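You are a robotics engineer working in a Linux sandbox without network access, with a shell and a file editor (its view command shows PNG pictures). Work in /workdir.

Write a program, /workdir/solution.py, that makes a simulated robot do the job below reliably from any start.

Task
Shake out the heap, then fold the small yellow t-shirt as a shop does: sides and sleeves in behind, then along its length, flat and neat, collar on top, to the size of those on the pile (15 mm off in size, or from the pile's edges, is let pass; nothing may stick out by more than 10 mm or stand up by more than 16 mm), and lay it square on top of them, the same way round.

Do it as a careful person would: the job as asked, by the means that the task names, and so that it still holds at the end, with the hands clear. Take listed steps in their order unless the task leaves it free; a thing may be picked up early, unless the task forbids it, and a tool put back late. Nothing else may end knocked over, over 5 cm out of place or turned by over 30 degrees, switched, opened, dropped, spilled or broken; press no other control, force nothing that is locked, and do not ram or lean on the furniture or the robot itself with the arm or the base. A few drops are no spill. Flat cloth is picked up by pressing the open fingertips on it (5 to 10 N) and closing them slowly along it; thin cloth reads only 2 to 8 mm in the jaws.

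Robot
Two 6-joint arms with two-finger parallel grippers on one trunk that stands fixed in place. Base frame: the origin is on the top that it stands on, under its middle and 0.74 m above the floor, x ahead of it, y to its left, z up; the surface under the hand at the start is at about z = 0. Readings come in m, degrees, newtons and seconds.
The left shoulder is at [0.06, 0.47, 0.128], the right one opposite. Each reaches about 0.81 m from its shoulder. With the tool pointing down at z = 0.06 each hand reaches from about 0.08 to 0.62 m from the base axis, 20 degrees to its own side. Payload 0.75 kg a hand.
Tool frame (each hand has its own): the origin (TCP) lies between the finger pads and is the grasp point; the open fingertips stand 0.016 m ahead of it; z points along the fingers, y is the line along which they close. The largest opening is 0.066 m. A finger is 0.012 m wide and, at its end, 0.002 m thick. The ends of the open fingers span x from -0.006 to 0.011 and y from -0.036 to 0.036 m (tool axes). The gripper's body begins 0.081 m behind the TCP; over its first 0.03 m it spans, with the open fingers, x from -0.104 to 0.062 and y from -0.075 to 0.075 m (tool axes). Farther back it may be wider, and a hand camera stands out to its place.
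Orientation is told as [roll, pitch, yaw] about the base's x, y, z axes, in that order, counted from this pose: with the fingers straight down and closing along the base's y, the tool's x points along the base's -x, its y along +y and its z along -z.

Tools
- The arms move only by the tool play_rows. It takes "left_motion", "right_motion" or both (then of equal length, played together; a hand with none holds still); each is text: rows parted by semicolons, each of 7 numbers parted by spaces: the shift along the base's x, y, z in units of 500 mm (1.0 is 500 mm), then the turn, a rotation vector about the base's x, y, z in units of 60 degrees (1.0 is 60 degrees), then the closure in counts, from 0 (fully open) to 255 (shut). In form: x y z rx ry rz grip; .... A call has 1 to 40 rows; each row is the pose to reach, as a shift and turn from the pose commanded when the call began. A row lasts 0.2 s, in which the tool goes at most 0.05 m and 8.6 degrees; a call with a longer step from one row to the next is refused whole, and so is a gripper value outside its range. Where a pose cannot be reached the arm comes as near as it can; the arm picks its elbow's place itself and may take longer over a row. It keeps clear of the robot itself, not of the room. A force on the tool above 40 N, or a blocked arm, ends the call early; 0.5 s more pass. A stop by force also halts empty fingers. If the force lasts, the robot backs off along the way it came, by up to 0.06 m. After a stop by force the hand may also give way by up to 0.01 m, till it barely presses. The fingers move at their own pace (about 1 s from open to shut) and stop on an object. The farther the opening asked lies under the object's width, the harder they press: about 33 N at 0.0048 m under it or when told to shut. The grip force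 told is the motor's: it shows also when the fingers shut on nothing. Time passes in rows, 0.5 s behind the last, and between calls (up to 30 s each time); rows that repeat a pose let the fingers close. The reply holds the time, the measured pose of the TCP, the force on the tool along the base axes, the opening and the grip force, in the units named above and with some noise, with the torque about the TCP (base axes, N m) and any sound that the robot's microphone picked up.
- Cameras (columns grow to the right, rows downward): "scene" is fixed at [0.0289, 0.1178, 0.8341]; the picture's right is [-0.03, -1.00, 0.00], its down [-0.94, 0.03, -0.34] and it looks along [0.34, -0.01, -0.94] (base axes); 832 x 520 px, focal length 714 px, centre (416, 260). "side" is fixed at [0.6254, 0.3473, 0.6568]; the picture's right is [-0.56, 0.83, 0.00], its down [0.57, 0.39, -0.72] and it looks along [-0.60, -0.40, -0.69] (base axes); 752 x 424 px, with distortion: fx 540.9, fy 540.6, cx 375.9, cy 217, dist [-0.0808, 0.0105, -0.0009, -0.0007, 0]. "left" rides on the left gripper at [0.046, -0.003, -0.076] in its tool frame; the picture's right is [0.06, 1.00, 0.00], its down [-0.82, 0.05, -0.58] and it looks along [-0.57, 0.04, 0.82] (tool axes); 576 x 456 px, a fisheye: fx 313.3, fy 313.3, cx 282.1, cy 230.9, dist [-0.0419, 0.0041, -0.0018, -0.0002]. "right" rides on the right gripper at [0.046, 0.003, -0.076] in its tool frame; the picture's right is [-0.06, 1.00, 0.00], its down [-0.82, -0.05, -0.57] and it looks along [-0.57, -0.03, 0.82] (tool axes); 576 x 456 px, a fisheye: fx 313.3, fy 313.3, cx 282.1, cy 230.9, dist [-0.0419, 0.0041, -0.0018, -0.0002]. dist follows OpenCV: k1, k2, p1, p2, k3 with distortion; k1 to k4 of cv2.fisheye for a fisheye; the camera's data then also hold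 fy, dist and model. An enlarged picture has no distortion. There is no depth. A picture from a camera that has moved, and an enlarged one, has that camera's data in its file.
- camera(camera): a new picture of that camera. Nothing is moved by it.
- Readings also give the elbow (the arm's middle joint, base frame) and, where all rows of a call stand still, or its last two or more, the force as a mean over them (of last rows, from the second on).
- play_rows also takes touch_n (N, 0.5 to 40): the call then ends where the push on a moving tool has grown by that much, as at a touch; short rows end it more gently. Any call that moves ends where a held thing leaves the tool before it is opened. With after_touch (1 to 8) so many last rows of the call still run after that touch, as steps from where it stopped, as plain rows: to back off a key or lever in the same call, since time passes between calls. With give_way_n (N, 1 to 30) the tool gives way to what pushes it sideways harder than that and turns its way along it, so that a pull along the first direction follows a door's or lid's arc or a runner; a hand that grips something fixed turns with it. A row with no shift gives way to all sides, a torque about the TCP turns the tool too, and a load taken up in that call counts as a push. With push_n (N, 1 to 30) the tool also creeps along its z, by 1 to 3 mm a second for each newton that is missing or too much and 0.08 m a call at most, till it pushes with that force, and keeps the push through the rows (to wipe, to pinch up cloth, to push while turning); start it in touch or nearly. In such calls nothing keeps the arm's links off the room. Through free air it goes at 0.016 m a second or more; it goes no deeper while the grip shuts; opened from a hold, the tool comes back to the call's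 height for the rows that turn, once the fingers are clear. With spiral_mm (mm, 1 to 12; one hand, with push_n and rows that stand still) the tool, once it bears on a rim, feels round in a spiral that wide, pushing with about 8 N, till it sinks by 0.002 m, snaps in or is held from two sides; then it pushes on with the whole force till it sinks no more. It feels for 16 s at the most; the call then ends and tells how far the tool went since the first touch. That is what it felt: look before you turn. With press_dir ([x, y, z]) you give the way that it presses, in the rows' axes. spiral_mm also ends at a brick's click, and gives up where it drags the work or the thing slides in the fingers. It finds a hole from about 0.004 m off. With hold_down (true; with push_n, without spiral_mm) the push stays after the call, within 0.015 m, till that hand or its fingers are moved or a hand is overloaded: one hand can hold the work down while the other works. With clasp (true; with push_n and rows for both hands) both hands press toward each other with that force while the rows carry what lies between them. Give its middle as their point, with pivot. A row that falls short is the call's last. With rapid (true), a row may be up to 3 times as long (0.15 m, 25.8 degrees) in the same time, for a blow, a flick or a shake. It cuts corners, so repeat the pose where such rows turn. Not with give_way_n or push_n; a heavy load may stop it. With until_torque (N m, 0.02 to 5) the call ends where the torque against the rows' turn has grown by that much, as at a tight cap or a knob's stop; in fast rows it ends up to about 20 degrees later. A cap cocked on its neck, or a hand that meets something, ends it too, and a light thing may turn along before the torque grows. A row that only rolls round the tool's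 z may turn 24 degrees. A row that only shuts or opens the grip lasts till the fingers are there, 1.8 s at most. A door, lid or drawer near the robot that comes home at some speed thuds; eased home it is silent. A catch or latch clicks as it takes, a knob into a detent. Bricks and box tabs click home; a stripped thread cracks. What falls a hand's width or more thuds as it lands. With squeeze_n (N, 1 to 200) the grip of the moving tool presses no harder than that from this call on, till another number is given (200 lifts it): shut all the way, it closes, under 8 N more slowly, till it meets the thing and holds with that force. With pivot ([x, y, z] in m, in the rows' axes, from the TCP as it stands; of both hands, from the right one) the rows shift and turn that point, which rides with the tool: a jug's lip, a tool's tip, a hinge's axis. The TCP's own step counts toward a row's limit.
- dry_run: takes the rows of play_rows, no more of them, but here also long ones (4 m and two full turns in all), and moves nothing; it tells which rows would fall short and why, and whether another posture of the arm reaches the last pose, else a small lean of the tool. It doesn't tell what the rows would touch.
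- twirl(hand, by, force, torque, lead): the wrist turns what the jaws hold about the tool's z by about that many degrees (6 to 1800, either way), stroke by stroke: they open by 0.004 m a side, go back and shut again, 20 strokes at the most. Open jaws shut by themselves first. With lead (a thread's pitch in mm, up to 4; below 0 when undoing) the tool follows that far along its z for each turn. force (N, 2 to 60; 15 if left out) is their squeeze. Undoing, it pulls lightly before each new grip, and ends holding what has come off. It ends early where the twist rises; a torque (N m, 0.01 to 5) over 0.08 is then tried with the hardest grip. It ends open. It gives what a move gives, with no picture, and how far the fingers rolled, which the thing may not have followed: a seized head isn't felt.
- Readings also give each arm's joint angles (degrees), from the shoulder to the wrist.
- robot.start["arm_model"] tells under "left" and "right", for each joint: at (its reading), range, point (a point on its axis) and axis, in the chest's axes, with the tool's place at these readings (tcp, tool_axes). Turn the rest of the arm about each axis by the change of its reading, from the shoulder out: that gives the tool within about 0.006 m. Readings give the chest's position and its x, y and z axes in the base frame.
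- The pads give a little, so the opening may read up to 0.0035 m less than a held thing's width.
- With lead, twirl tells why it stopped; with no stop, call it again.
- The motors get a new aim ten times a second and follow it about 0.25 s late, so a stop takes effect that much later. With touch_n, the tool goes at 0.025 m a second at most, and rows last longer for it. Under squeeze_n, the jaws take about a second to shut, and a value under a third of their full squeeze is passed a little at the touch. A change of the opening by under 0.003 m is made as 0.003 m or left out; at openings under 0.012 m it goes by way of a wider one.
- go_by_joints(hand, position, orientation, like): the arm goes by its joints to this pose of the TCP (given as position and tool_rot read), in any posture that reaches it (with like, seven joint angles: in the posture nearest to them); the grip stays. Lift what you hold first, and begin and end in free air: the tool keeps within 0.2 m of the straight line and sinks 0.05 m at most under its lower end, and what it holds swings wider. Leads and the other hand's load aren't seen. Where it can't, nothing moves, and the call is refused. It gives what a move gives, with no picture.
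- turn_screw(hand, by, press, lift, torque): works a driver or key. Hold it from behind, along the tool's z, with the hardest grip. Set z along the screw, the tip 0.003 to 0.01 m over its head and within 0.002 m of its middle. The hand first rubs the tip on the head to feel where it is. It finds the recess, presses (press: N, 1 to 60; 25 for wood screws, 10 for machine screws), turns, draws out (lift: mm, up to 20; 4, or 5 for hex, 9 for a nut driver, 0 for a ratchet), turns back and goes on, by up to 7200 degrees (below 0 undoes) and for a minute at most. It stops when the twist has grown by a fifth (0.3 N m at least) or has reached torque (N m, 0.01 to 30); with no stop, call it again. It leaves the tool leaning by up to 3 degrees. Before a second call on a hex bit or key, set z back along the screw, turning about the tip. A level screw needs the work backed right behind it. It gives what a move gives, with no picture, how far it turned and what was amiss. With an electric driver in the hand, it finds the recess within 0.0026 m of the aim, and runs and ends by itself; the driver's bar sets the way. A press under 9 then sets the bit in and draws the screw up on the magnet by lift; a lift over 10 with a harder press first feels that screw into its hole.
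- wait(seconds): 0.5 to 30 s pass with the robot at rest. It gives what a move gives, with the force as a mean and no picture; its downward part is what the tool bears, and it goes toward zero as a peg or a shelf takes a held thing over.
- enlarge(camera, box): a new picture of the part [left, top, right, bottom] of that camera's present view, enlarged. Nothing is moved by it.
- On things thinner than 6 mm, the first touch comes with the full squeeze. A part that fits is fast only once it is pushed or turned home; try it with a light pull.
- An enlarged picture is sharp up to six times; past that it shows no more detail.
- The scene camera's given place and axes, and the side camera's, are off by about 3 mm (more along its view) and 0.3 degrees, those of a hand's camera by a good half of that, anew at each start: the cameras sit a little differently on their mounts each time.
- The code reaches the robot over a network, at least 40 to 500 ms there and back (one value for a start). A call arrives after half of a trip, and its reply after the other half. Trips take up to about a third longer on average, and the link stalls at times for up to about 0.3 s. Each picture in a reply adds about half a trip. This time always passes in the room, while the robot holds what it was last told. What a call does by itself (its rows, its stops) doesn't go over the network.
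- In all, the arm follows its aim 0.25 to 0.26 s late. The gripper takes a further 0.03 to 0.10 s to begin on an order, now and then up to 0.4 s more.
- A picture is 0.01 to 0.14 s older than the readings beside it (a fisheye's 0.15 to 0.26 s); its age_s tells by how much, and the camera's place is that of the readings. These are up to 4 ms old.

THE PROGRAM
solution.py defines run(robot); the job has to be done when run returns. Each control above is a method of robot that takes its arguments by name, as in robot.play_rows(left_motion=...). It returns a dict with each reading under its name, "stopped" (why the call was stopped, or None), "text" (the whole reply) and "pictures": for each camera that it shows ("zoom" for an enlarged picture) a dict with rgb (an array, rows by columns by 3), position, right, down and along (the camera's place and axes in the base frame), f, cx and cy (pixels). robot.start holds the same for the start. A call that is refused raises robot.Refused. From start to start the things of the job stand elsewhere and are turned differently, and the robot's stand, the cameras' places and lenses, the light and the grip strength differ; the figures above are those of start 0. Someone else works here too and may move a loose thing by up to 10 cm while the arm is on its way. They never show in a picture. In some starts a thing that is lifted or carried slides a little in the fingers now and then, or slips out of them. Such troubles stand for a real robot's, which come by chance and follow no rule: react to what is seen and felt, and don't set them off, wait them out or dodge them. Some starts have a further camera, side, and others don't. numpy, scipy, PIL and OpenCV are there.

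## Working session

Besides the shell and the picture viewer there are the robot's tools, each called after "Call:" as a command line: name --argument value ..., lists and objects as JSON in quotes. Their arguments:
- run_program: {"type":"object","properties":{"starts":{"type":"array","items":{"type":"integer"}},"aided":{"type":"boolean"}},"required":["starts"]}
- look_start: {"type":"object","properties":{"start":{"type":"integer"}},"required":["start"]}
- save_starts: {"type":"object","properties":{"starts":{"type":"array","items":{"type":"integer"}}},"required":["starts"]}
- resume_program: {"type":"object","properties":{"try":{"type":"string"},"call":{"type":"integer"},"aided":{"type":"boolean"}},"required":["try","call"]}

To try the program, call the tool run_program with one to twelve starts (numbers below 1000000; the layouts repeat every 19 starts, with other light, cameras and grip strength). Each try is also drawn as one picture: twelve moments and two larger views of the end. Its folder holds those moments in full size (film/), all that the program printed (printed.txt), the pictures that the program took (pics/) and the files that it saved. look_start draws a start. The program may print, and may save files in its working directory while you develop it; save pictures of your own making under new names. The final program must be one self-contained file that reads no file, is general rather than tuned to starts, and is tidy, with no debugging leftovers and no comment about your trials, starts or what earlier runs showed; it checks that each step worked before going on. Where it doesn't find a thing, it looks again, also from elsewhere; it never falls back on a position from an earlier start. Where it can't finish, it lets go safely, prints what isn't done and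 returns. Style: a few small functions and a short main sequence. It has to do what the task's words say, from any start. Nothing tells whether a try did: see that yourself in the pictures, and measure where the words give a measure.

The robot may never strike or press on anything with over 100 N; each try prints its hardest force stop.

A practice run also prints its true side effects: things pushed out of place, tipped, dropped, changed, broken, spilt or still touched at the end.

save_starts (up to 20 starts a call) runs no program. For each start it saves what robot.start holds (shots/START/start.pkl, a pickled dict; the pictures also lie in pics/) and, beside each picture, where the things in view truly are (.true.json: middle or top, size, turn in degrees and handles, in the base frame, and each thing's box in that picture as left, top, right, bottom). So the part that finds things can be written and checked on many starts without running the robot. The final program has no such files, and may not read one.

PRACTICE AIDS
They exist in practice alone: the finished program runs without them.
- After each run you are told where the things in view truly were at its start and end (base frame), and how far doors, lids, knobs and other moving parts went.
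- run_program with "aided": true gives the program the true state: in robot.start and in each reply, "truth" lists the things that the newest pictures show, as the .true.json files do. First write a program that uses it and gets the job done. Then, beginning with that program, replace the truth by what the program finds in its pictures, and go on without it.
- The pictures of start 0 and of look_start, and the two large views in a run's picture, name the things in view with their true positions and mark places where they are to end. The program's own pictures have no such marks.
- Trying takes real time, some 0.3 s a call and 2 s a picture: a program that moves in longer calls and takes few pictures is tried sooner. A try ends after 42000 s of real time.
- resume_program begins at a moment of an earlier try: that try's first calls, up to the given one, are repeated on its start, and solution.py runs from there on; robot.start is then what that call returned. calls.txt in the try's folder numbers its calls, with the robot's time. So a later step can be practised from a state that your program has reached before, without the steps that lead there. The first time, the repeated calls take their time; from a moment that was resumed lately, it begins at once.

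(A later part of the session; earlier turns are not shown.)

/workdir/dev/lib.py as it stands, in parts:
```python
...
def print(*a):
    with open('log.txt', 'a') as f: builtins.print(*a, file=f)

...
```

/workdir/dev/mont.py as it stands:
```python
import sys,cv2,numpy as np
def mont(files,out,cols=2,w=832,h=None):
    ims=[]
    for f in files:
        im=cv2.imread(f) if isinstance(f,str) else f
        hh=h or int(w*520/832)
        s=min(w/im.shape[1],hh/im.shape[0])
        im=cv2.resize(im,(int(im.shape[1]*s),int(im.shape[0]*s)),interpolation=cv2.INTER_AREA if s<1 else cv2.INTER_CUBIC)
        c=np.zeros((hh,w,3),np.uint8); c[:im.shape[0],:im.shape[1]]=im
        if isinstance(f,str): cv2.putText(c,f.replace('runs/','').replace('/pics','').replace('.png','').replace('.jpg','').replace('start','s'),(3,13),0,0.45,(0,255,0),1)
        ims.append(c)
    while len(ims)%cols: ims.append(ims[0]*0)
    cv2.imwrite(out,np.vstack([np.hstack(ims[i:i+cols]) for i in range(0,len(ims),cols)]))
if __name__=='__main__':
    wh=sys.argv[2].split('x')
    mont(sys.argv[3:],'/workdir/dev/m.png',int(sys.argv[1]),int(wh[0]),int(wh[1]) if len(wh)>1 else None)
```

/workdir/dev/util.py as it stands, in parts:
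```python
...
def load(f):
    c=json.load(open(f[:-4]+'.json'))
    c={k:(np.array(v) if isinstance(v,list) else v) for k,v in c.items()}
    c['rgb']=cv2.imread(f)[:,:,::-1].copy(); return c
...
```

View /workdir/dev/m.png

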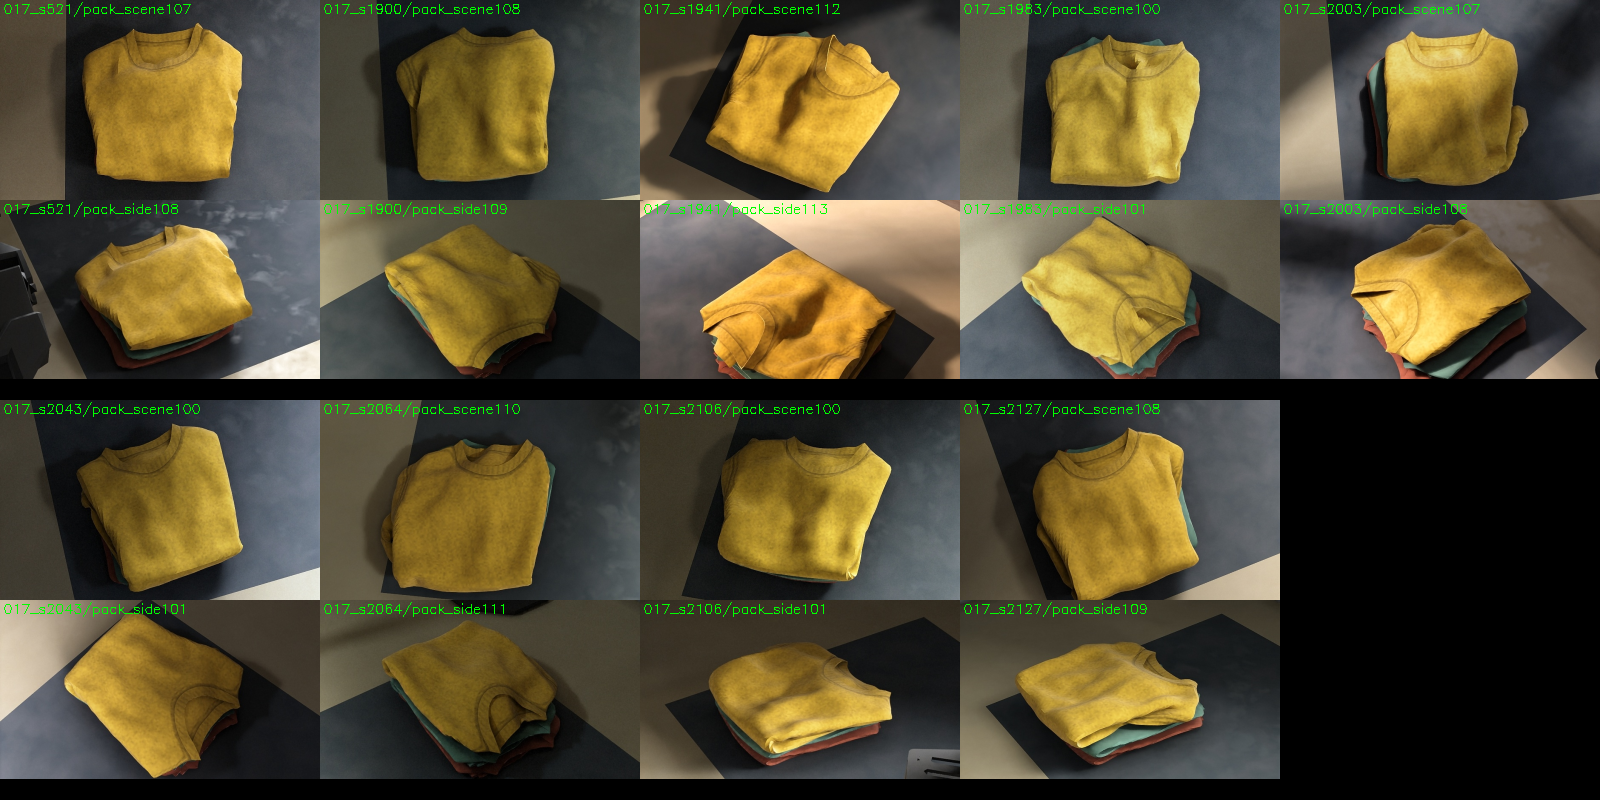

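```bash
cd /workdir; python3 dev/mont.py 4 400x250 $(for s in 521 1900 1941 1983 2003 2043 2106 2127; do ls runs/017_start$s/snap*.jpg | tail -2; done)
```

```text
(no output)
```

View /workdir/dev/m.png

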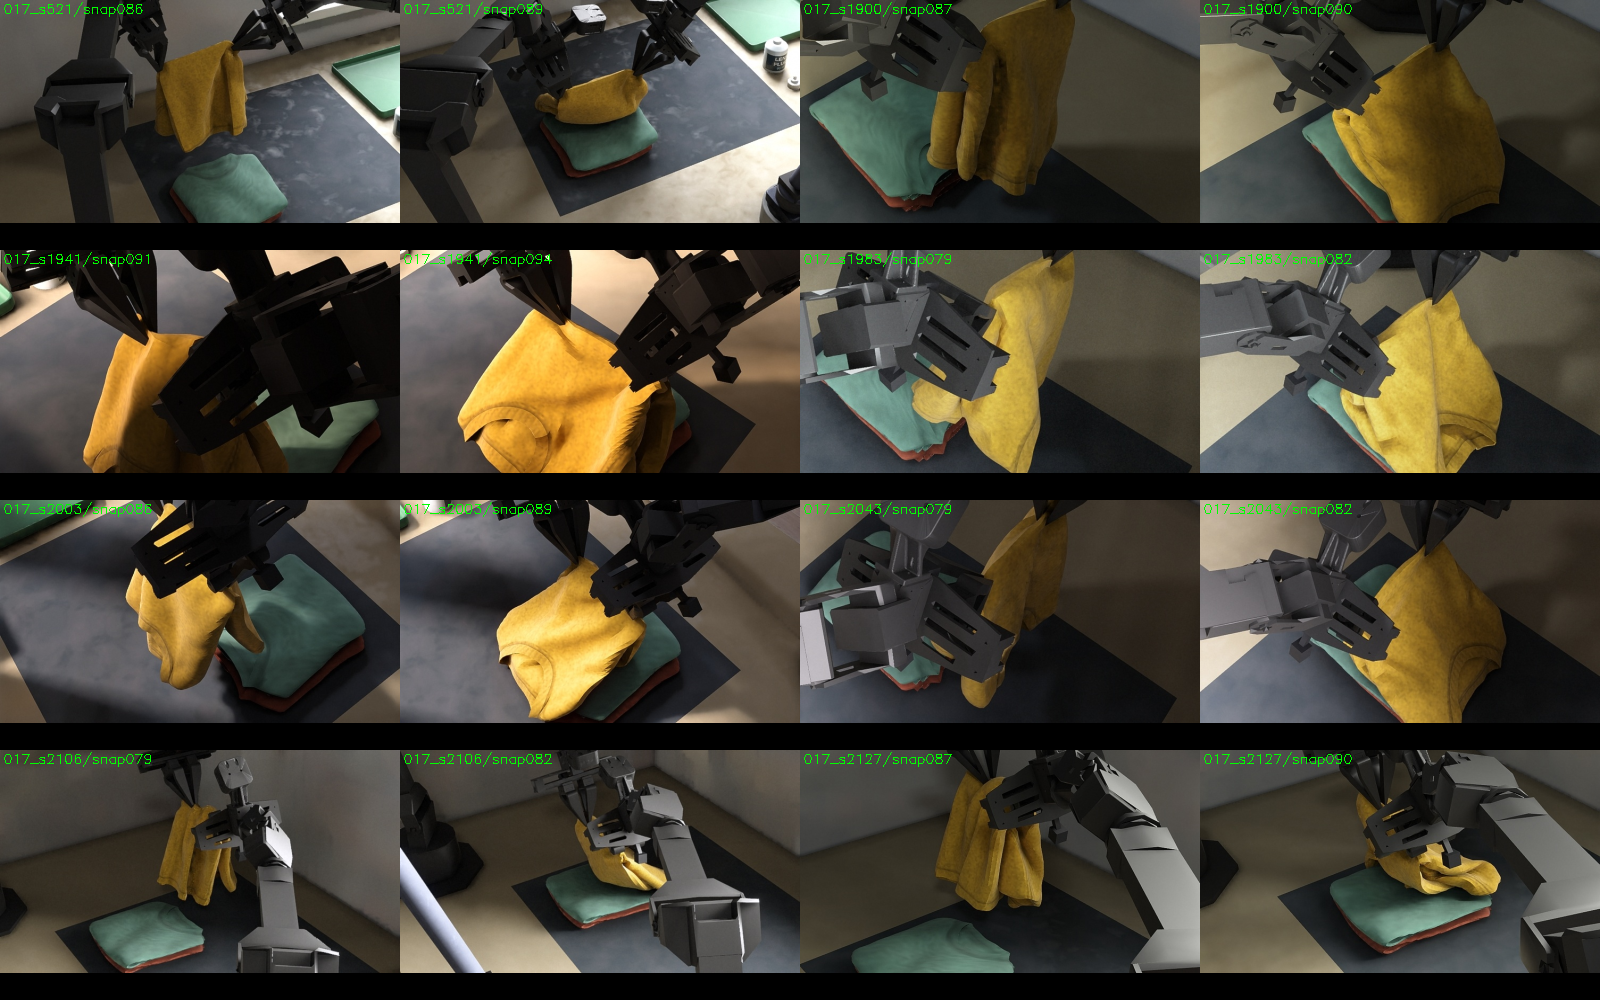

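```bash
cd /workdir; for s in 521 1900 1941 1983 2003 2043 2064 2106 2127; do echo "== $s $(grep VARIANT runs/017_start$s/log.txt | cut -d'[' -f2)"; grep -E 'fold_onto' runs/017_start$s/log.txt | sed -n '2p;3p;4p' | cut -c1-170; grep -A1 -E '^   (strip1|packet)' runs/017_start$s/log.txt | grep profile | head -2 | cut -c1-200; done; grep fold_side runs/017_start1983/log.txt | cut -c1-170 | head -8
```

```text
== 521 0,1,2,1]
#82 173.3s/1450 fold_onto/pinch | l [312,71,3] e[1,-3,6] F[2,-3,11] w4.0 | r [316,-53,3] e[-3,5,4] F[-4,-3,12] w4.6
#83 176.5s/1503 fold_onto | l [462,78,270] e[4,1,-21] F[8,-6,1] w3.9 | r [466,-50,270] e[2,-1,-12] F[-10,-8,-6] w4.3
#84 178.9s/1534 fold_onto | l [430,264,266] e[4,1,-8] F[9,-4,4] w3.9 | r [433,136,266] e[1,1,-15] F[-11,-10,-5] w4.3
   profile [[0.089,-0.089],[0.082,-0.087],[0.079,-0.087],[0.08,-0.082]] neck [0.185,-0.002] own [[-0.183,0.031],[-0.179,-0.017],[0.12,-0.032],[0.113,-0.011]]
   profile [[0.098,-0.112],[0.098,-0.1],[0.088,-0.089]] neck [0.103,-0.018] own [[0.05,0.019],[0.043,-0.068],[0.047,-0.016],[0.045,0.015]]
== 1900 0,0,0,0]
#83 193.2s/1876 fold_onto/pinch | l [316,54,3] e[0,0,4] F[-3,4,10] w5.9 | r [320,-38,3] e[2,4,10] F[1,2,12] w6.6
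#84 196.0s/1906 fold_onto | l [316,56,285] e[-3,1,-8] F[-6,8,-6] w4.6 | r [320,-40,285] e[1,1,-20] F[1,1,-3] w5.9
#85 199.6s/1936 fold_onto | l [436,241,266] e[3,1,-14] F[10,-4,4] w4.6 | r [433,145,266] e[0,0,-11] F[0,0,1] w4.6
   profile [[0.085,-0.085],[0.079,-0.082],[0.08,-0.082],[0.083,-0.076]] neck [0.177,-0.016] own [[-0.192,-0.017],[-0.191,0.038],[0.11,-0.012],[0.085,0.042]]
   profile [[0.107,-0.1],[0.093,-0.093],[0.085,-0.082]] neck [0.082,-0.035] own [[0.078,-0.04],[0.063,0.055],[0.047,0.02],[0.006,0.0]]
== 1941 1,1,1,1]
#87 194.9s/1680 fold_onto/pinch | l [314,44,3] e[2,-2,2] F[-5,5,12] w5.3 | r [318,-30,3] e[2,3,0] F[-3,-3,11] w6.6
#88 198.1s/1721 fold_onto | l [465,38,270] e[2,-1,-12] F[-9,7,-5] w4.6 | r [467,-6,270] e[5,3,-35] F[5,3,-1] w6.3
#89 200.8s/1748 fold_onto | l [427,219,266] e[4,-1,-15] F[9,-2,3] w4.6 | r [427,175,266] e[2,4,-22] F[-4,-5,-1] w5.9
   profile [[0.089,-0.089],[0.083,-0.087],[0.087,-0.084],[0.085,-0.073]] neck [0.183,-0.024] own [[-0.187,0.036],[-0.18,-0.013],[0.106,-0.004],[0.102,-0.001]]
   profile [[0.098,-0.107],[0.098,-0.1],[0.093,-0.087]] neck [0.086,-0.049] own [[0.067,0.06],[0.099,-0.034],[0.041,-0.033],[0.037,0.029]]
== 1983 1,0,0,1]
#75 178.9s/1465 fold_onto/pinch | l [311,50,3] e[1,-2,1] F[-1,3,9] w3.7 | r [315,-42,3] e[-2,4,3] F[-3,-3,12] w4.3
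#76 181.7s/1518 fold_onto | l [311,52,285] e[-1,-1,-11] F[-4,7,-5] w3.7 | r [315,-44,285] e[-1,4,-24] F[0,2,-4] w4.1
#77 184.6s/1561 fold_onto | l [429,240,266] e[3,-2,-15] F[9,-4,3] w3.7 | r [427,144,266] e[-1,4,-17] F[-9,-12,-5] w3.9
   profile [[0.085,-0.084],[0.084,-0.083],[0.085,-0.083],[0.084,-0.074]] neck [0.188,-0.011] own [[-0.188,0.029],[-0.179,-0.021],[0.102,0.02],[0.107,-0.024]]
   profile [[0.089,-0.099],[0.091,-0.098],[0.09,-0.081]] neck [0.082,-0.036] own [[0.053,0.049],[0.07,-0.061],[0.023,-0.001],[0.038,0.008]]
== 2003 0,1,0,1]
#82 176.5s/1489 fold_onto/pinch | l [315,44,3] e[-2,-4,7] F[1,-5,12] w6.1 | r [315,-48,3] e[0,3,4] F[-3,-3,13] w7.8
#83 180.0s/1546 fold_onto | l [465,46,270] e[3,0,-20] F[7,-5,1] w5.1 | r [465,-50,270] e[2,1,-12] F[-11,-6,-7] w5.8
#84 182.5s/1583 fold_onto | l [429,232,266] e[3,0,-6] F[10,-5,5] w5.1 | r [430,136,266] e[0,2,-10] F[-4,-3,0] w5.4
   profile [[0.08,-0.079],[0.071,-0.073],[0.073,-0.073],[0.074,-0.08]] neck [0.184,0.01] own [[-0.176,0.016],[-0.154,-0.02],[0.092,-0.03],[0.103,0.005]]
   profile [[0.07,-0.111],[0.074,-0.097],[0.08,-0.092]] neck [0.095,-0.02] own [[0.051,0.004],[-0.017,-0.094],[0.038,-0.011],[0.018,-0.029]]
== 2043 1,1,0,0]
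#75 187.0s/1568 fold_onto/pinch | l [306,47,3] e[1,-3,3] F[-1,1,10] w6.8 | r [309,-45,3] e[1,4,10] F[1,1,14] w6.5
#76 190.5s/1623 fold_onto | l [455,55,270] e[3,-2,-29] F[3,-3,-2] w6.5 | r [459,-41,270] e[1,-1,-10] F[-10,-6,-5] w6.5
#77 193.2s/1652 fold_onto | l [426,235,266] e[2,-2,-13] F[9,-3,3] w6.5 | r [431,139,266] e[1,-2,-12] F[-7,-8,-2] w6.2
   profile [[0.08,-0.08],[0.076,-0.079],[0.075,-0.077],[0.079,-0.077]] neck [0.179,0.005] own [[-0.187,0.024],[-0.188,-0.022],[0.099,0.05],[0.102,-0.025]]
   profile [[0.092,-0.101],[0.089,-0.093],[0.075,-0.084]] neck [0.086,0.001] own [[0.068,0.062],[0.079,-0.06],[0.034,0.018],[0.047,-0.028]]
== 2064 0,0,1,1]
#85 189.7s/1536 fold_onto/pinch | l [308,55,3] e[2,-3,3] F[0,2,12] w4.3 | r [308,-18,3] e[-1,4,9] F[-1,0,12] w4.3
#86 192.5s/1595 fold_onto | l [308,40,285] e[1,-3,-21] F[0,0,-3] w4.3 | r [308,-3,285] e[2,0,-20] F[0,0,-5] w4.0
#87 196.2s/1647 fold_onto | l [411,233,266] e[5,0,-12] F[8,-2,2] w4.3 | r [410,189,266] e[2,-1,-15] F[-7,-8,-3] w4.0
   profile [[0.096,-0.094],[0.082,-0.088],[0.079,-0.084],[0.081,-0.08]] neck [0.185,-0.016] own [[-0.19,0.054],[-0.179,-0.01],[0.131,0.014],[0.125,-0.006]]
   profile [[0.084,-0.08],[0.109,-0.085],[0.111,-0.085]] neck [0.085,-0.004] own [[0.005,0.099],[0.028,0.02],[0.03,0.029],[0.032,0.049]]
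== 2106 1,0,1,0]
#75 169.2s/1440 fold_onto/pinch | l [307,47,3] e[-1,-4,7] F[0,2,11] w4.0 | r [308,-27,3] e[2,3,-1] F[-1,-4,12] w4.7
#76 171.9s/1499 fold_onto | l [308,32,285] e[0,-2,-19] F[1,-1,-4] w3.6 | r [308,-12,285] e[3,6,-25] F[1,1,-4] w4.7
#77 175.6s/1564 fold_onto | l [431,218,266] e[2,1,-11] F[9,-2,3] w3.6 | r [431,174,266] e[0,5,-23] F[-5,-6,-3] w4.3
   profile [[0.085,-0.086],[0.085,-0.085],[0.081,-0.087],[0.076,-0.084]] neck [0.175,-0.007] own [[-0.186,0.028],[-0.182,-0.021],[0.111,-0.018],[0.114,-0.021]]
   profile [[0.099,-0.106],[0.104,-0.098],[0.091,-0.094]] neck [0.085,-0.017] own [[0.084,0.087],[0.087,-0.036],[0.037,-0.026],[0.049,0.037]]
== 2127 0,1,1,0]
#83 200.0s/1749 fold_onto/pinch | l [314,37,3] e[3,-2,7] F[1,1,12] w4.4 | r [315,-37,3] e[1,4,10] F[1,2,12] w6.3
#84 203.5s/1795 fold_onto | l [464,25,270] e[2,1,-12] F[-9,8,-6] w4.4 | r [465,-19,270] e[3,-2,-20] F[1,1,-2] w6.3
#85 206.2s/1827 fold_onto | l [427,208,266] e[4,2,-13] F[10,-3,1] w4.4 | r [425,164,266] e[1,-2,-11] F[-5,-6,-1] w5.9
   profile [[0.097,-0.096],[0.088,-0.074],[0.091,-0.072],[0.095,-0.074]] neck [0.181,0.014] own [[-0.187,0.064],[-0.184,-0.024],[0.131,0.012],[0.107,0.003]]
   profile [[0.1,-0.09],[0.113,-0.085],[0.101,-0.071]] neck [0.085,0.006] own [[0.01,0.106],[0.045,-0.007],[0.043,-0.0],[0.026,0.006]]
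#36 91.9s/851 fold_side/pinch | l [142,-26,3] e[0,1,1] F[0,-1,10] w36.4 | r [457,-45,3] e[-2,-1,-1] F[-2,-2,7] w35.5
#37 94.4s/897 fold_sides/fold_side/pinch | l [142,-26,3] e[0,1,1] F[1,0,11] w3.6 | r [457,-45,3] e[1,-2,-2] F[-2,-2,10] w2.0
#38 97.3s/941 fold_side | l [152,74,176] e[0,-2,-14] F[2,-8,0] w3.6 | r [475,68,176] e[-2,1,-34] F[8,11,0] w2.0
#39 100.7s/993 fold_side | l [152,-63,16] e[1,5,-8] F[-1,12,2] w3.6 | r [475,-69,16] e[-6,4,-18] F[9,8,3] w2.0
#40 102.4s/1019 fold_sides/fold_side/let_go | l [152,-63,16] e[1,5,-8] F[1,-10,1] w19.4 | r [475,-69,16] e[-6,5,-15] F[4,6,4] w18.9
#41 103.8s/1039 fold_side | l [152,-85,60] e[0,6,-27] F[0,-4,-3] w19.6 | r [475,-91,60] e[-6,-2,-32] F[2,0,-4] w20.1
#42 109.0s/1043 fold_side/park | l [280,470,200] e[-3,1,-6] F[-4,0,-2] w19.6 | r [200,-300,200] e[2,1,-9] F[3,4,2] w20.1
#43 109.9s/1043 fold_sides/fold_side/park/jump | l [280,470,200] e[-2,1,-5] F[-4,0,-2] w19.6
```

```bash
cd /workdir; cat > dev/q11.py <<'E'
import sys,glob,re,json,numpy as np
num=lambda d:int(d.split('start')[1].split('_')[0])
def arrs(l): return [np.array(json.loads(x)) for x in re.findall(r'\[[-\d.,\[\]e]+\]',l)]
def within(f,p):
    a=np.radians(f[2]); return (np.array(p)[...,:2]-f[:2])@np.array([[np.cos(a),-np.sin(a)],[np.sin(a),np.cos(a)]])
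for run in sys.argv[1:]:
  for d in sorted(glob.glob(f'runs/{run}_start*'),key=num):
    L=open(d+'/log.txt').read().split('\n')
    ie=[i for i,l in enumerate(L) if l.startswith('   edge')]; ist=[i for i,l in enumerate(L) if l.startswith('   strip ')]
    if not ie or not ist: continue
    tr=[i for i,l in enumerate(L) if l.startswith('   truth')]
    t0,t1=[arrs(L[i]) for i in tr if i<ie[0]][-2:]
    fit=arrs([l for l in L[:ie[0]] if l.startswith('   fit')][-1])[0]
    e=arrs(L[ie[0]])[0]; s=arrs(L[ist[0]]); p=arrs(L[ist[0]+1])
    c0=within(fit,t0[0]); n0=within(fit,t0[1]); c1=within(e,t1[0]); n1=within(e,t1[1])
    r=lambda v:np.round(np.array(v)*1000).astype(int).tolist()
    print(run,num(d),'flat neck',r(n0),'hem',r(c0[:2,1]),'slv',r(c0[2:,1]),'| 1: edge',r(e[1]),round(e[2],1),'neck',r(n1[1]),'hem',r(c1[:2,1]),'slv',r(c1[2:,1]),'| 2: c',r(s[0][1]),'edges',r(p[0][[0,2,4]]),'neck',r(p[1][1]),'own',r(p[2][:,1]))
E
python3 dev/q11.py 016 017 | sed 's/, /,/g'
```

```text
016 1941 flat neck [-15,-4] hem [148,-146] slv [-176,176] | 1: edge 3 -0.5 neck -8 hem [141,-37] slv [32,187] | 2: c 5 edges [[82,-82],[77,-81],[77,-75]] neck -14 own [37,-32,42,-20]
016 2084 flat neck [-18,-1] hem [-147,137] slv [195,-225] | 1: edge -5 -2.5 neck 6 hem [-9,133] slv [222,13] | 2: c 13 edges [[89,-90],[81,-89],[58,-81]] neck -9 own [-3,21,-11,19]
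016 2127 flat neck [-15,0] hem [142,-139] slv [-156,140] | 1: edge 17 2.3 neck -20 hem [142,-11] slv [16,165] | 2: c 8 edges [[84,-84],[83,-79],[74,-79]] neck -17 own [26,-8,21,-20]
017 521 flat neck [-10,-4] hem [139,-142] slv [-139,157] | 1: edge 8 0.7 neck -1 hem [138,-28] slv [-27,202] | 2: c 10 edges [[89,-89],[82,-86],[82,-80]] neck -2 own [31,-17,-32,-11]
017 1900 flat neck [-17,-6] hem [-135,134] slv [125,-143] | 1: edge -1 -1.4 neck -15 hem [-32,125] slv [116,34] | 2: c 9 edges [[85,-84],[80,-83],[83,-74]] neck -15 own [-18,37,-12,42]
017 1941 flat neck [-15,-5] hem [141,-150] slv [-164,219] | 1: edge 15 0.6 neck -11 hem [130,-36] slv [-9,210] | 2: c 11 edges [[83,-84],[79,-83],[78,-75]] neck -21 own [31,-21,-7,-4]
017 1961 flat neck [-13,-6] hem [139,-148] slv [-150,197] | 1: edge 16 0.9 neck -25 hem [135,-36] slv [6,197] | 2: c 30 edges [[88,-98],[62,-94],[56,-97]] neck -31 own [3,-38,-3,44]
017 1983 flat neck [-16,-6] hem [142,-147] slv [-204,213] | 1: edge 10 0.9 neck -9 hem [136,-35] slv [13,208] | 2: c 7 edges [[82,-81],[83,-83],[81,-75]] neck -12 own [30,-27,18,-24]
017 2003 flat neck [-10,3] hem [143,-132] slv [-125,174] | 1: edge 2 0.4 neck 8 hem [146,-34] slv [-43,197] | 2: c -2 edges [[80,-79],[73,-67],[75,-78]] neck 11 own [16,-20,-29,6]
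017 2043 flat neck [-12,2] hem [152,-137] slv [-132,179] | 1: edge 7 1.8 neck -2 hem [157,-29] slv [35,205] | 2: c -3 edges [[77,-78],[74,-77],[69,-74]] neck 5 own [19,-19,54,-22]
017 2064 flat neck [-12,-5] hem [145,-140] slv [-204,189] | 1: edge 8 -1.1 neck -11 hem [126,-31] slv [18,206] | 2: c 18 edges [[94,-95],[79,-86],[80,-76]] neck -16 own [54,-10,14,-6]
017 2106 flat neck [-18,-2] hem [141,-148] slv [-160,215] | 1: edge 10 0.4 neck -9 hem [126,-24] slv [-17,212] | 2: c 10 edges [[82,-86],[78,-86],[69,-86]] neck -10 own [26,-21,-17,-21]
017 2127 flat neck [-11,9] hem [150,-145] slv [-157,105] | 1: edge 2 -1.2 neck 8 hem [135,-43] slv [10,105] | 2: c 0 edges [[96,-97],[91,-73],[96,-75]] neck 14 own [64,-24,12,3]
```

```bash
cd /workdir; ls shots | wc -l; ls shots/3 shots/3/pics; cat > dev/q12.py <<'E'
import glob,json,numpy as np,sys
out=[]
for f in sorted(glob.glob('shots/*/pics/*scene.true.json'),key=lambda f:int(f.split('/')[1])):
    T=json.load(open(f)); T=T if isinstance(T,list) else T.get('things',T)
    for t in T:
        if 'folded green' in t['name']:
            out.append([int(f.split('/')[1]),*t['centre'][:2],t['yaw']+90]); last=T
print(np.round(out,3).tolist())
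print(json.dumps([t for t in last if 'shirt' in t['name']])[:2500])
E
python3 dev/q12.py
```

```text
39
shots/3:
pics
start.pkl

shots/3/pics:
000_left.json
000_left.png
000_left.true.json
000_right.json
000_right.png
000_right.true.json
000_scene.json
000_scene.png
000_scene.true.json
000_side.json
000_side.png
000_side.true.json
[[0.0, 0.339, 0.412, -35.0], [1.0, 0.355, 0.475, -24.0], [2.0, 0.373, 0.451, -13.0], [3.0, 0.324, 0.409, -15.0], [4.0, 0.398, 0.424, 26.0], [5.0, 0.328, 0.386, 25.0], [6.0, 0.3, 0.453, -12.0], [7.0, 0.416, 0.385, -14.0], [8.0, 0.417, 0.479, 1.0], [9.0, 0.323, 0.438, 11.0], [10.0, 0.396, 0.43, 30.0], [11.0, 0.332, 0.452, -11.0], [12.0, 0.322, 0.454, -5.0], [13.0, 0.416, 0.441, -32.0], [14.0, 0.318, 0.465, -12.0], [15.0, 0.385, 0.462, -15.0], [16.0, 0.434, 0.466, -24.0], [17.0, 0.347, 0.374, 23.0], [18.0, 0.339, 0.39, -15.0], [19.0, 0.339, 0.412, -35.0], [20.0, 0.355, 0.475, -24.0], [21.0, 0.373, 0.451, -13.0], [100.0, 0.328, 0.386, 25.0], [101.0, 0.3, 0.453, -13.0], [102.0, 0.416, 0.385, -14.0], [1003.0, 0.385, 0.462, -15.0], [1004.0, 0.434, 0.466, -24.0], [1005.0, 0.347, 0.374, 23.0], [5006.0, 0.323, 0.438, 11.0], [5007.0, 0.396, 0.43, 30.0], [5008.0, 0.331, 0.452, -11.0], [77009.0, 0.373, 0.451, -13.0], [77010.0, 0.324, 0.409, -15.0], [77011.0, 0.398, 0.424, 26.0], [300012.0, 0.373, 0.451, -13.0], [300013.0, 0.324, 0.409, -15.0], [900014.0, 0.324, 0.409, -15.0], [900015.0, 0.398, 0.424, 26.0], [900016.0, 0.328, 0.386, 25.0]]
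[{"name": "small yellow t-shirt", "centre": [0.337, 0.094, 0.025], "corners": [[0.238, 0.059, 0.007], [0.42, -0.003, 0.013], [0.38, 0.194, 0.022], [0.248, 0.159, 0.005]], "top_z": 0.077, "own_corners": [[0.328, 0.125, 0.001], [0.258, 0.164, 0.002], [0.307, 0.17, 0.005], [0.368, 0.042, 0.008]], "lies_open": 0.25, "neck": [0.35, 0.202, 0.002], "box": [347, 185, 510, 344]}, {"name": "folded green t-shirt", "centre": [0.328, 0.386, 0.03], "size": [0.18, 0.199, 0.02], "yaw": -65.0, "tilt": 0, "foot_top_z": [0.02, 0.041], "box": [154, 82, 309, 220]}, {"name": "folded orange t-shirt", "centre": [0.33, 0.396, 0.01], "size": [0.18, 0.199, 0.02], "yaw": -68.0, "tilt": 0, "foot_top_z": [-0.002, 0.022], "box": [154, 115, 309, 223]}]
```

```bash
cd /workdir; cat > dev/q13.py <<'E'
import numpy as np
H=[[0.339,0.412,-35],[0.355,0.475,-24],[0.373,0.451,-13],[0.324,0.409,-15],[0.398,0.424,26],[0.328,0.386,25],[0.3,0.453,-12],[0.416,0.385,-14],[0.417,0.479,1],[0.323,0.438,11],[0.396,0.43,30],[0.332,0.452,-11],[0.322,0.454,-5],[0.416,0.441,-32],[0.318,0.465,-12],[0.385,0.462,-15],[0.434,0.466,-24],[0.347,0.374,23],[0.339,0.39,-15]]
tw=lambda d:np.array([np.cos(np.radians(d)),np.sin(np.radians(d))])
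p0=np.array([0.31,0.18]);t=np.linspace(0,1,41)[:,None]
for i,h in enumerate(H):
    p1=np.array(h[:2]);L=np.linalg.norm(p1-p0); chord=np.degrees(np.arctan2(*(p1-p0)[::-1]))-90
    th=np.clip(2*chord,h[2]-12,h[2]+12)
    P=(2*t**3-3*t**2+1)*p0+(t**3-2*t**2+t)*L*tw(90)+(-2*t**3+3*t**2)*p1+(t**3-t**2)*L*tw(th+90)
    d=np.diff(P,axis=0);a=np.arctan2(d[:,1],d[:,0]);k=np.diff(a)/np.linalg.norm(d[1:],axis=1)
    ahead=L*np.sin(np.radians(th/2-chord))
    print(i,h,'chord %.0f th %.0f'%(chord,th),'Rmin %.2f'%(1/abs(k).max()),'ahead %.3f'%ahead)
E
python3 dev/q13.py; cat dev/k2.py; sed -n 1,80p dev/fake.py
```

```text
0 [0.339, 0.412, -35] chord -7 th -23 Rmin 0.28 ahead -0.018
1 [0.355, 0.475, -24] chord -9 th -17 Rmin 0.97 ahead 0.000
2 [0.373, 0.451, -13] chord -13 th -25 Rmin 0.55 ahead 0.003
3 [0.324, 0.409, -15] chord -3 th -7 Rmin 1.87 ahead 0.000
4 [0.398, 0.424, 26] chord -20 th 14 Rmin 0.09 ahead 0.117
5 [0.328, 0.386, 25] chord -5 th 13 Rmin 0.15 ahead 0.041
6 [0.3, 0.453, -12] chord 2 th 0 Rmin 1.31 ahead -0.010
7 [0.416, 0.385, -14] chord -27 th -26 Rmin 0.12 ahead 0.057
8 [0.417, 0.479, 1] chord -20 th -11 Rmin 0.20 ahead 0.078
9 [0.323, 0.438, 11] chord -3 th -1 Rmin 1.01 ahead 0.011
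10 [0.396, 0.43, 30] chord -19 th 18 Rmin 0.09 ahead 0.124
11 [0.332, 0.452, -11] chord -5 th -9 Rmin 1.68 ahead 0.000
12 [0.322, 0.454, -5] chord -3 th -5 Rmin 3.13 ahead 0.000
13 [0.416, 0.441, -32] chord -22 th -44 Rmin 0.33 ahead 0.001
14 [0.318, 0.465, -12] chord -2 th -3 Rmin 5.08 ahead 0.000
15 [0.385, 0.462, -15] chord -15 th -27 Rmin 0.47 ahead 0.007
16 [0.434, 0.466, -24] chord -23 th -36 Rmin 0.26 ahead 0.030
17 [0.347, 0.374, 23] chord -11 th 11 Rmin 0.11 ahead 0.055
18 [0.339, 0.39, -15] chord -8 th -16 Rmin 0.76 ahead 0.000
from fake import *
for v in (0,1,2):
    A=setup(2); S.PAT=S.PEEL=S.HEMYAW=v%2; S.GRIP=v
    f=np.array([.65,.06,2]); S.lift_hem(A,f,{'left':np.array((-.367,.127)),'right':np.array((-.367,-.127))},.38)
    g=np.array([.515,-.0,0])
    S.fold_side(A,flat(S.FLAT),S.FLAT,g,-1); S.fold_side(A,flat(g),g,g,1)
    st,sz=np.array([.32,.008,0]),np.array([.39,.167])
    S.shake_out=lambda a:(flat(S.FLAT),S.FLAT); S.fold_sides=lambda *a:(st,sz); S.find_pile=lambda *a:np.array([.3,.453,-32]); S.draw_pile=lambda a,b,c:c+[.005,.012,0]
    S.report=lambda a,n,z=0:(st,sz)
    S.main(A)
    print('MAIN',''.join(l for l in open('log.txt') if '!!' in l), A.reading['time_s'])
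"""Kinematic stand-in: checks row limits; prints lean, roll and hand gaps."""
import sys,pickle,os,builtins
sys.path.insert(0,'/workdir')
import numpy as np
from scipy.spatial.transform import Rotation as Rot
import solution as S
class Fake:
    class Refused(Exception): pass
    def __init__(s,i):
        s.start=pickle.load(open(f'/workdir/shots/{i}/start.pkl','rb')); s.st={k:v for k,v in s.start.items() if k!='pictures'}; s.st['text']=''
    def get(s,h): return np.array(s.st[h+'_position']),Rot.from_euler('xyz',s.st[h+'_tool_rot'],degrees=True)
    def put(s,h,p,r): s.st[h+'_position']=list(p); s.st[h+'_tool_rot']=list(r.as_euler('xyz',degrees=True))
    def go_by_joints(s,hand,position,orientation,**k):
        s.put(hand,position,Rot.from_euler('xyz',orientation,degrees=True)); return dict(s.st)
    def wait(s,seconds): return dict(s.st)
    def play_rows(s,rapid=False,**k):
        notes={}
        for h in S.HANDS:
            if h+'_motion' not in k: continue
            p0,r0=pp,pr=s.get(h); rows=k[h+'_motion'].split(';'); assert len(rows)<=40
            sh=np.array([.06,.47*S.SIDE[h],.128])
            for row in rows:
                v=np.array(row.split(),float); p=p0+v[:3]*.5; r=Rot.from_rotvec(v[3:6]*60,degrees=True)*r0
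                m=3 if rapid else 1
                assert np.linalg.norm(p-pp)<=.05*m and np.degrees((r*pr.inv()).magnitude())<=8.6*m and 0<=v[6]<=255
                body=p+r.apply([[x,y,.081] for x in(.104,-.062) for y in(-.075,.075)])
                if body[:,2].min()<0.0: notes[h+' body z']=round(body[:,2].min(),3)
                if np.linalg.norm(p-sh)>.76: notes[h+' far']=round(np.linalg.norm(p-sh),3)
                z=r.apply([0,0,-1]); yaw=(S.tilted(S.unit(z[:2])*np.degrees(np.arccos(min(1,-z[2])))).inv()*r).as_rotvec(degrees=True)[2]
                rel=S.near_angle(yaw-S.heading(p-sh),0)
                wr=p+r.apply([0,0,.2])-sh
                if np.hypot(*wr[:2])<.165: notes[h+' wrist']=round(np.hypot(*wr[:2]),3)
                if abs(rel)>135: notes[h+' roll']=round(rel)
                pp,pr=p,r
            s.put(h,p,r); s.st[h+'_grip_width']=max(.003,.066*(1-v[6]/255))
        s.st['time_s']+=.2*len(rows)+.7
        return dict(s.st,text=str(notes) if notes else '')
    def enlarge(s,camera,box): return {'pictures':{'zoom':s.start['pictures'][camera]}}
    def camera(s,camera): return {'pictures':{camera:s.start['pictures'][camera]}}
def setup(i=6):
    os.makedirs('/tmp/fk',exist_ok=True); os.chdir('/tmp/fk'); open('log.txt','w')
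    r=S.Spy(Fake(i)); A=r.arms=S.Arms(r)
    for h in S.HANDS: A.jump(h,S.PARK[h])
    return A
def poly(pts):
    import cv2
    m=np.zeros(S.GRID.shape[:2],'u1'); cv2.fillPoly(m,[S.to_map(pts).astype('i4')],1); return S.Patch(m>0)
def flat(frame):
    h=S.SHIRT.points[:len(S.SHIRT.points)//2]; return poly(S.placed(frame,np.vstack([h,h[::-1]*[1,-1]])))
def rect(frame,a0,a1,w=.09): return poly(S.placed(frame,[(a0,w),(a1,w),(a1,-w),(a0,-w)]))
```

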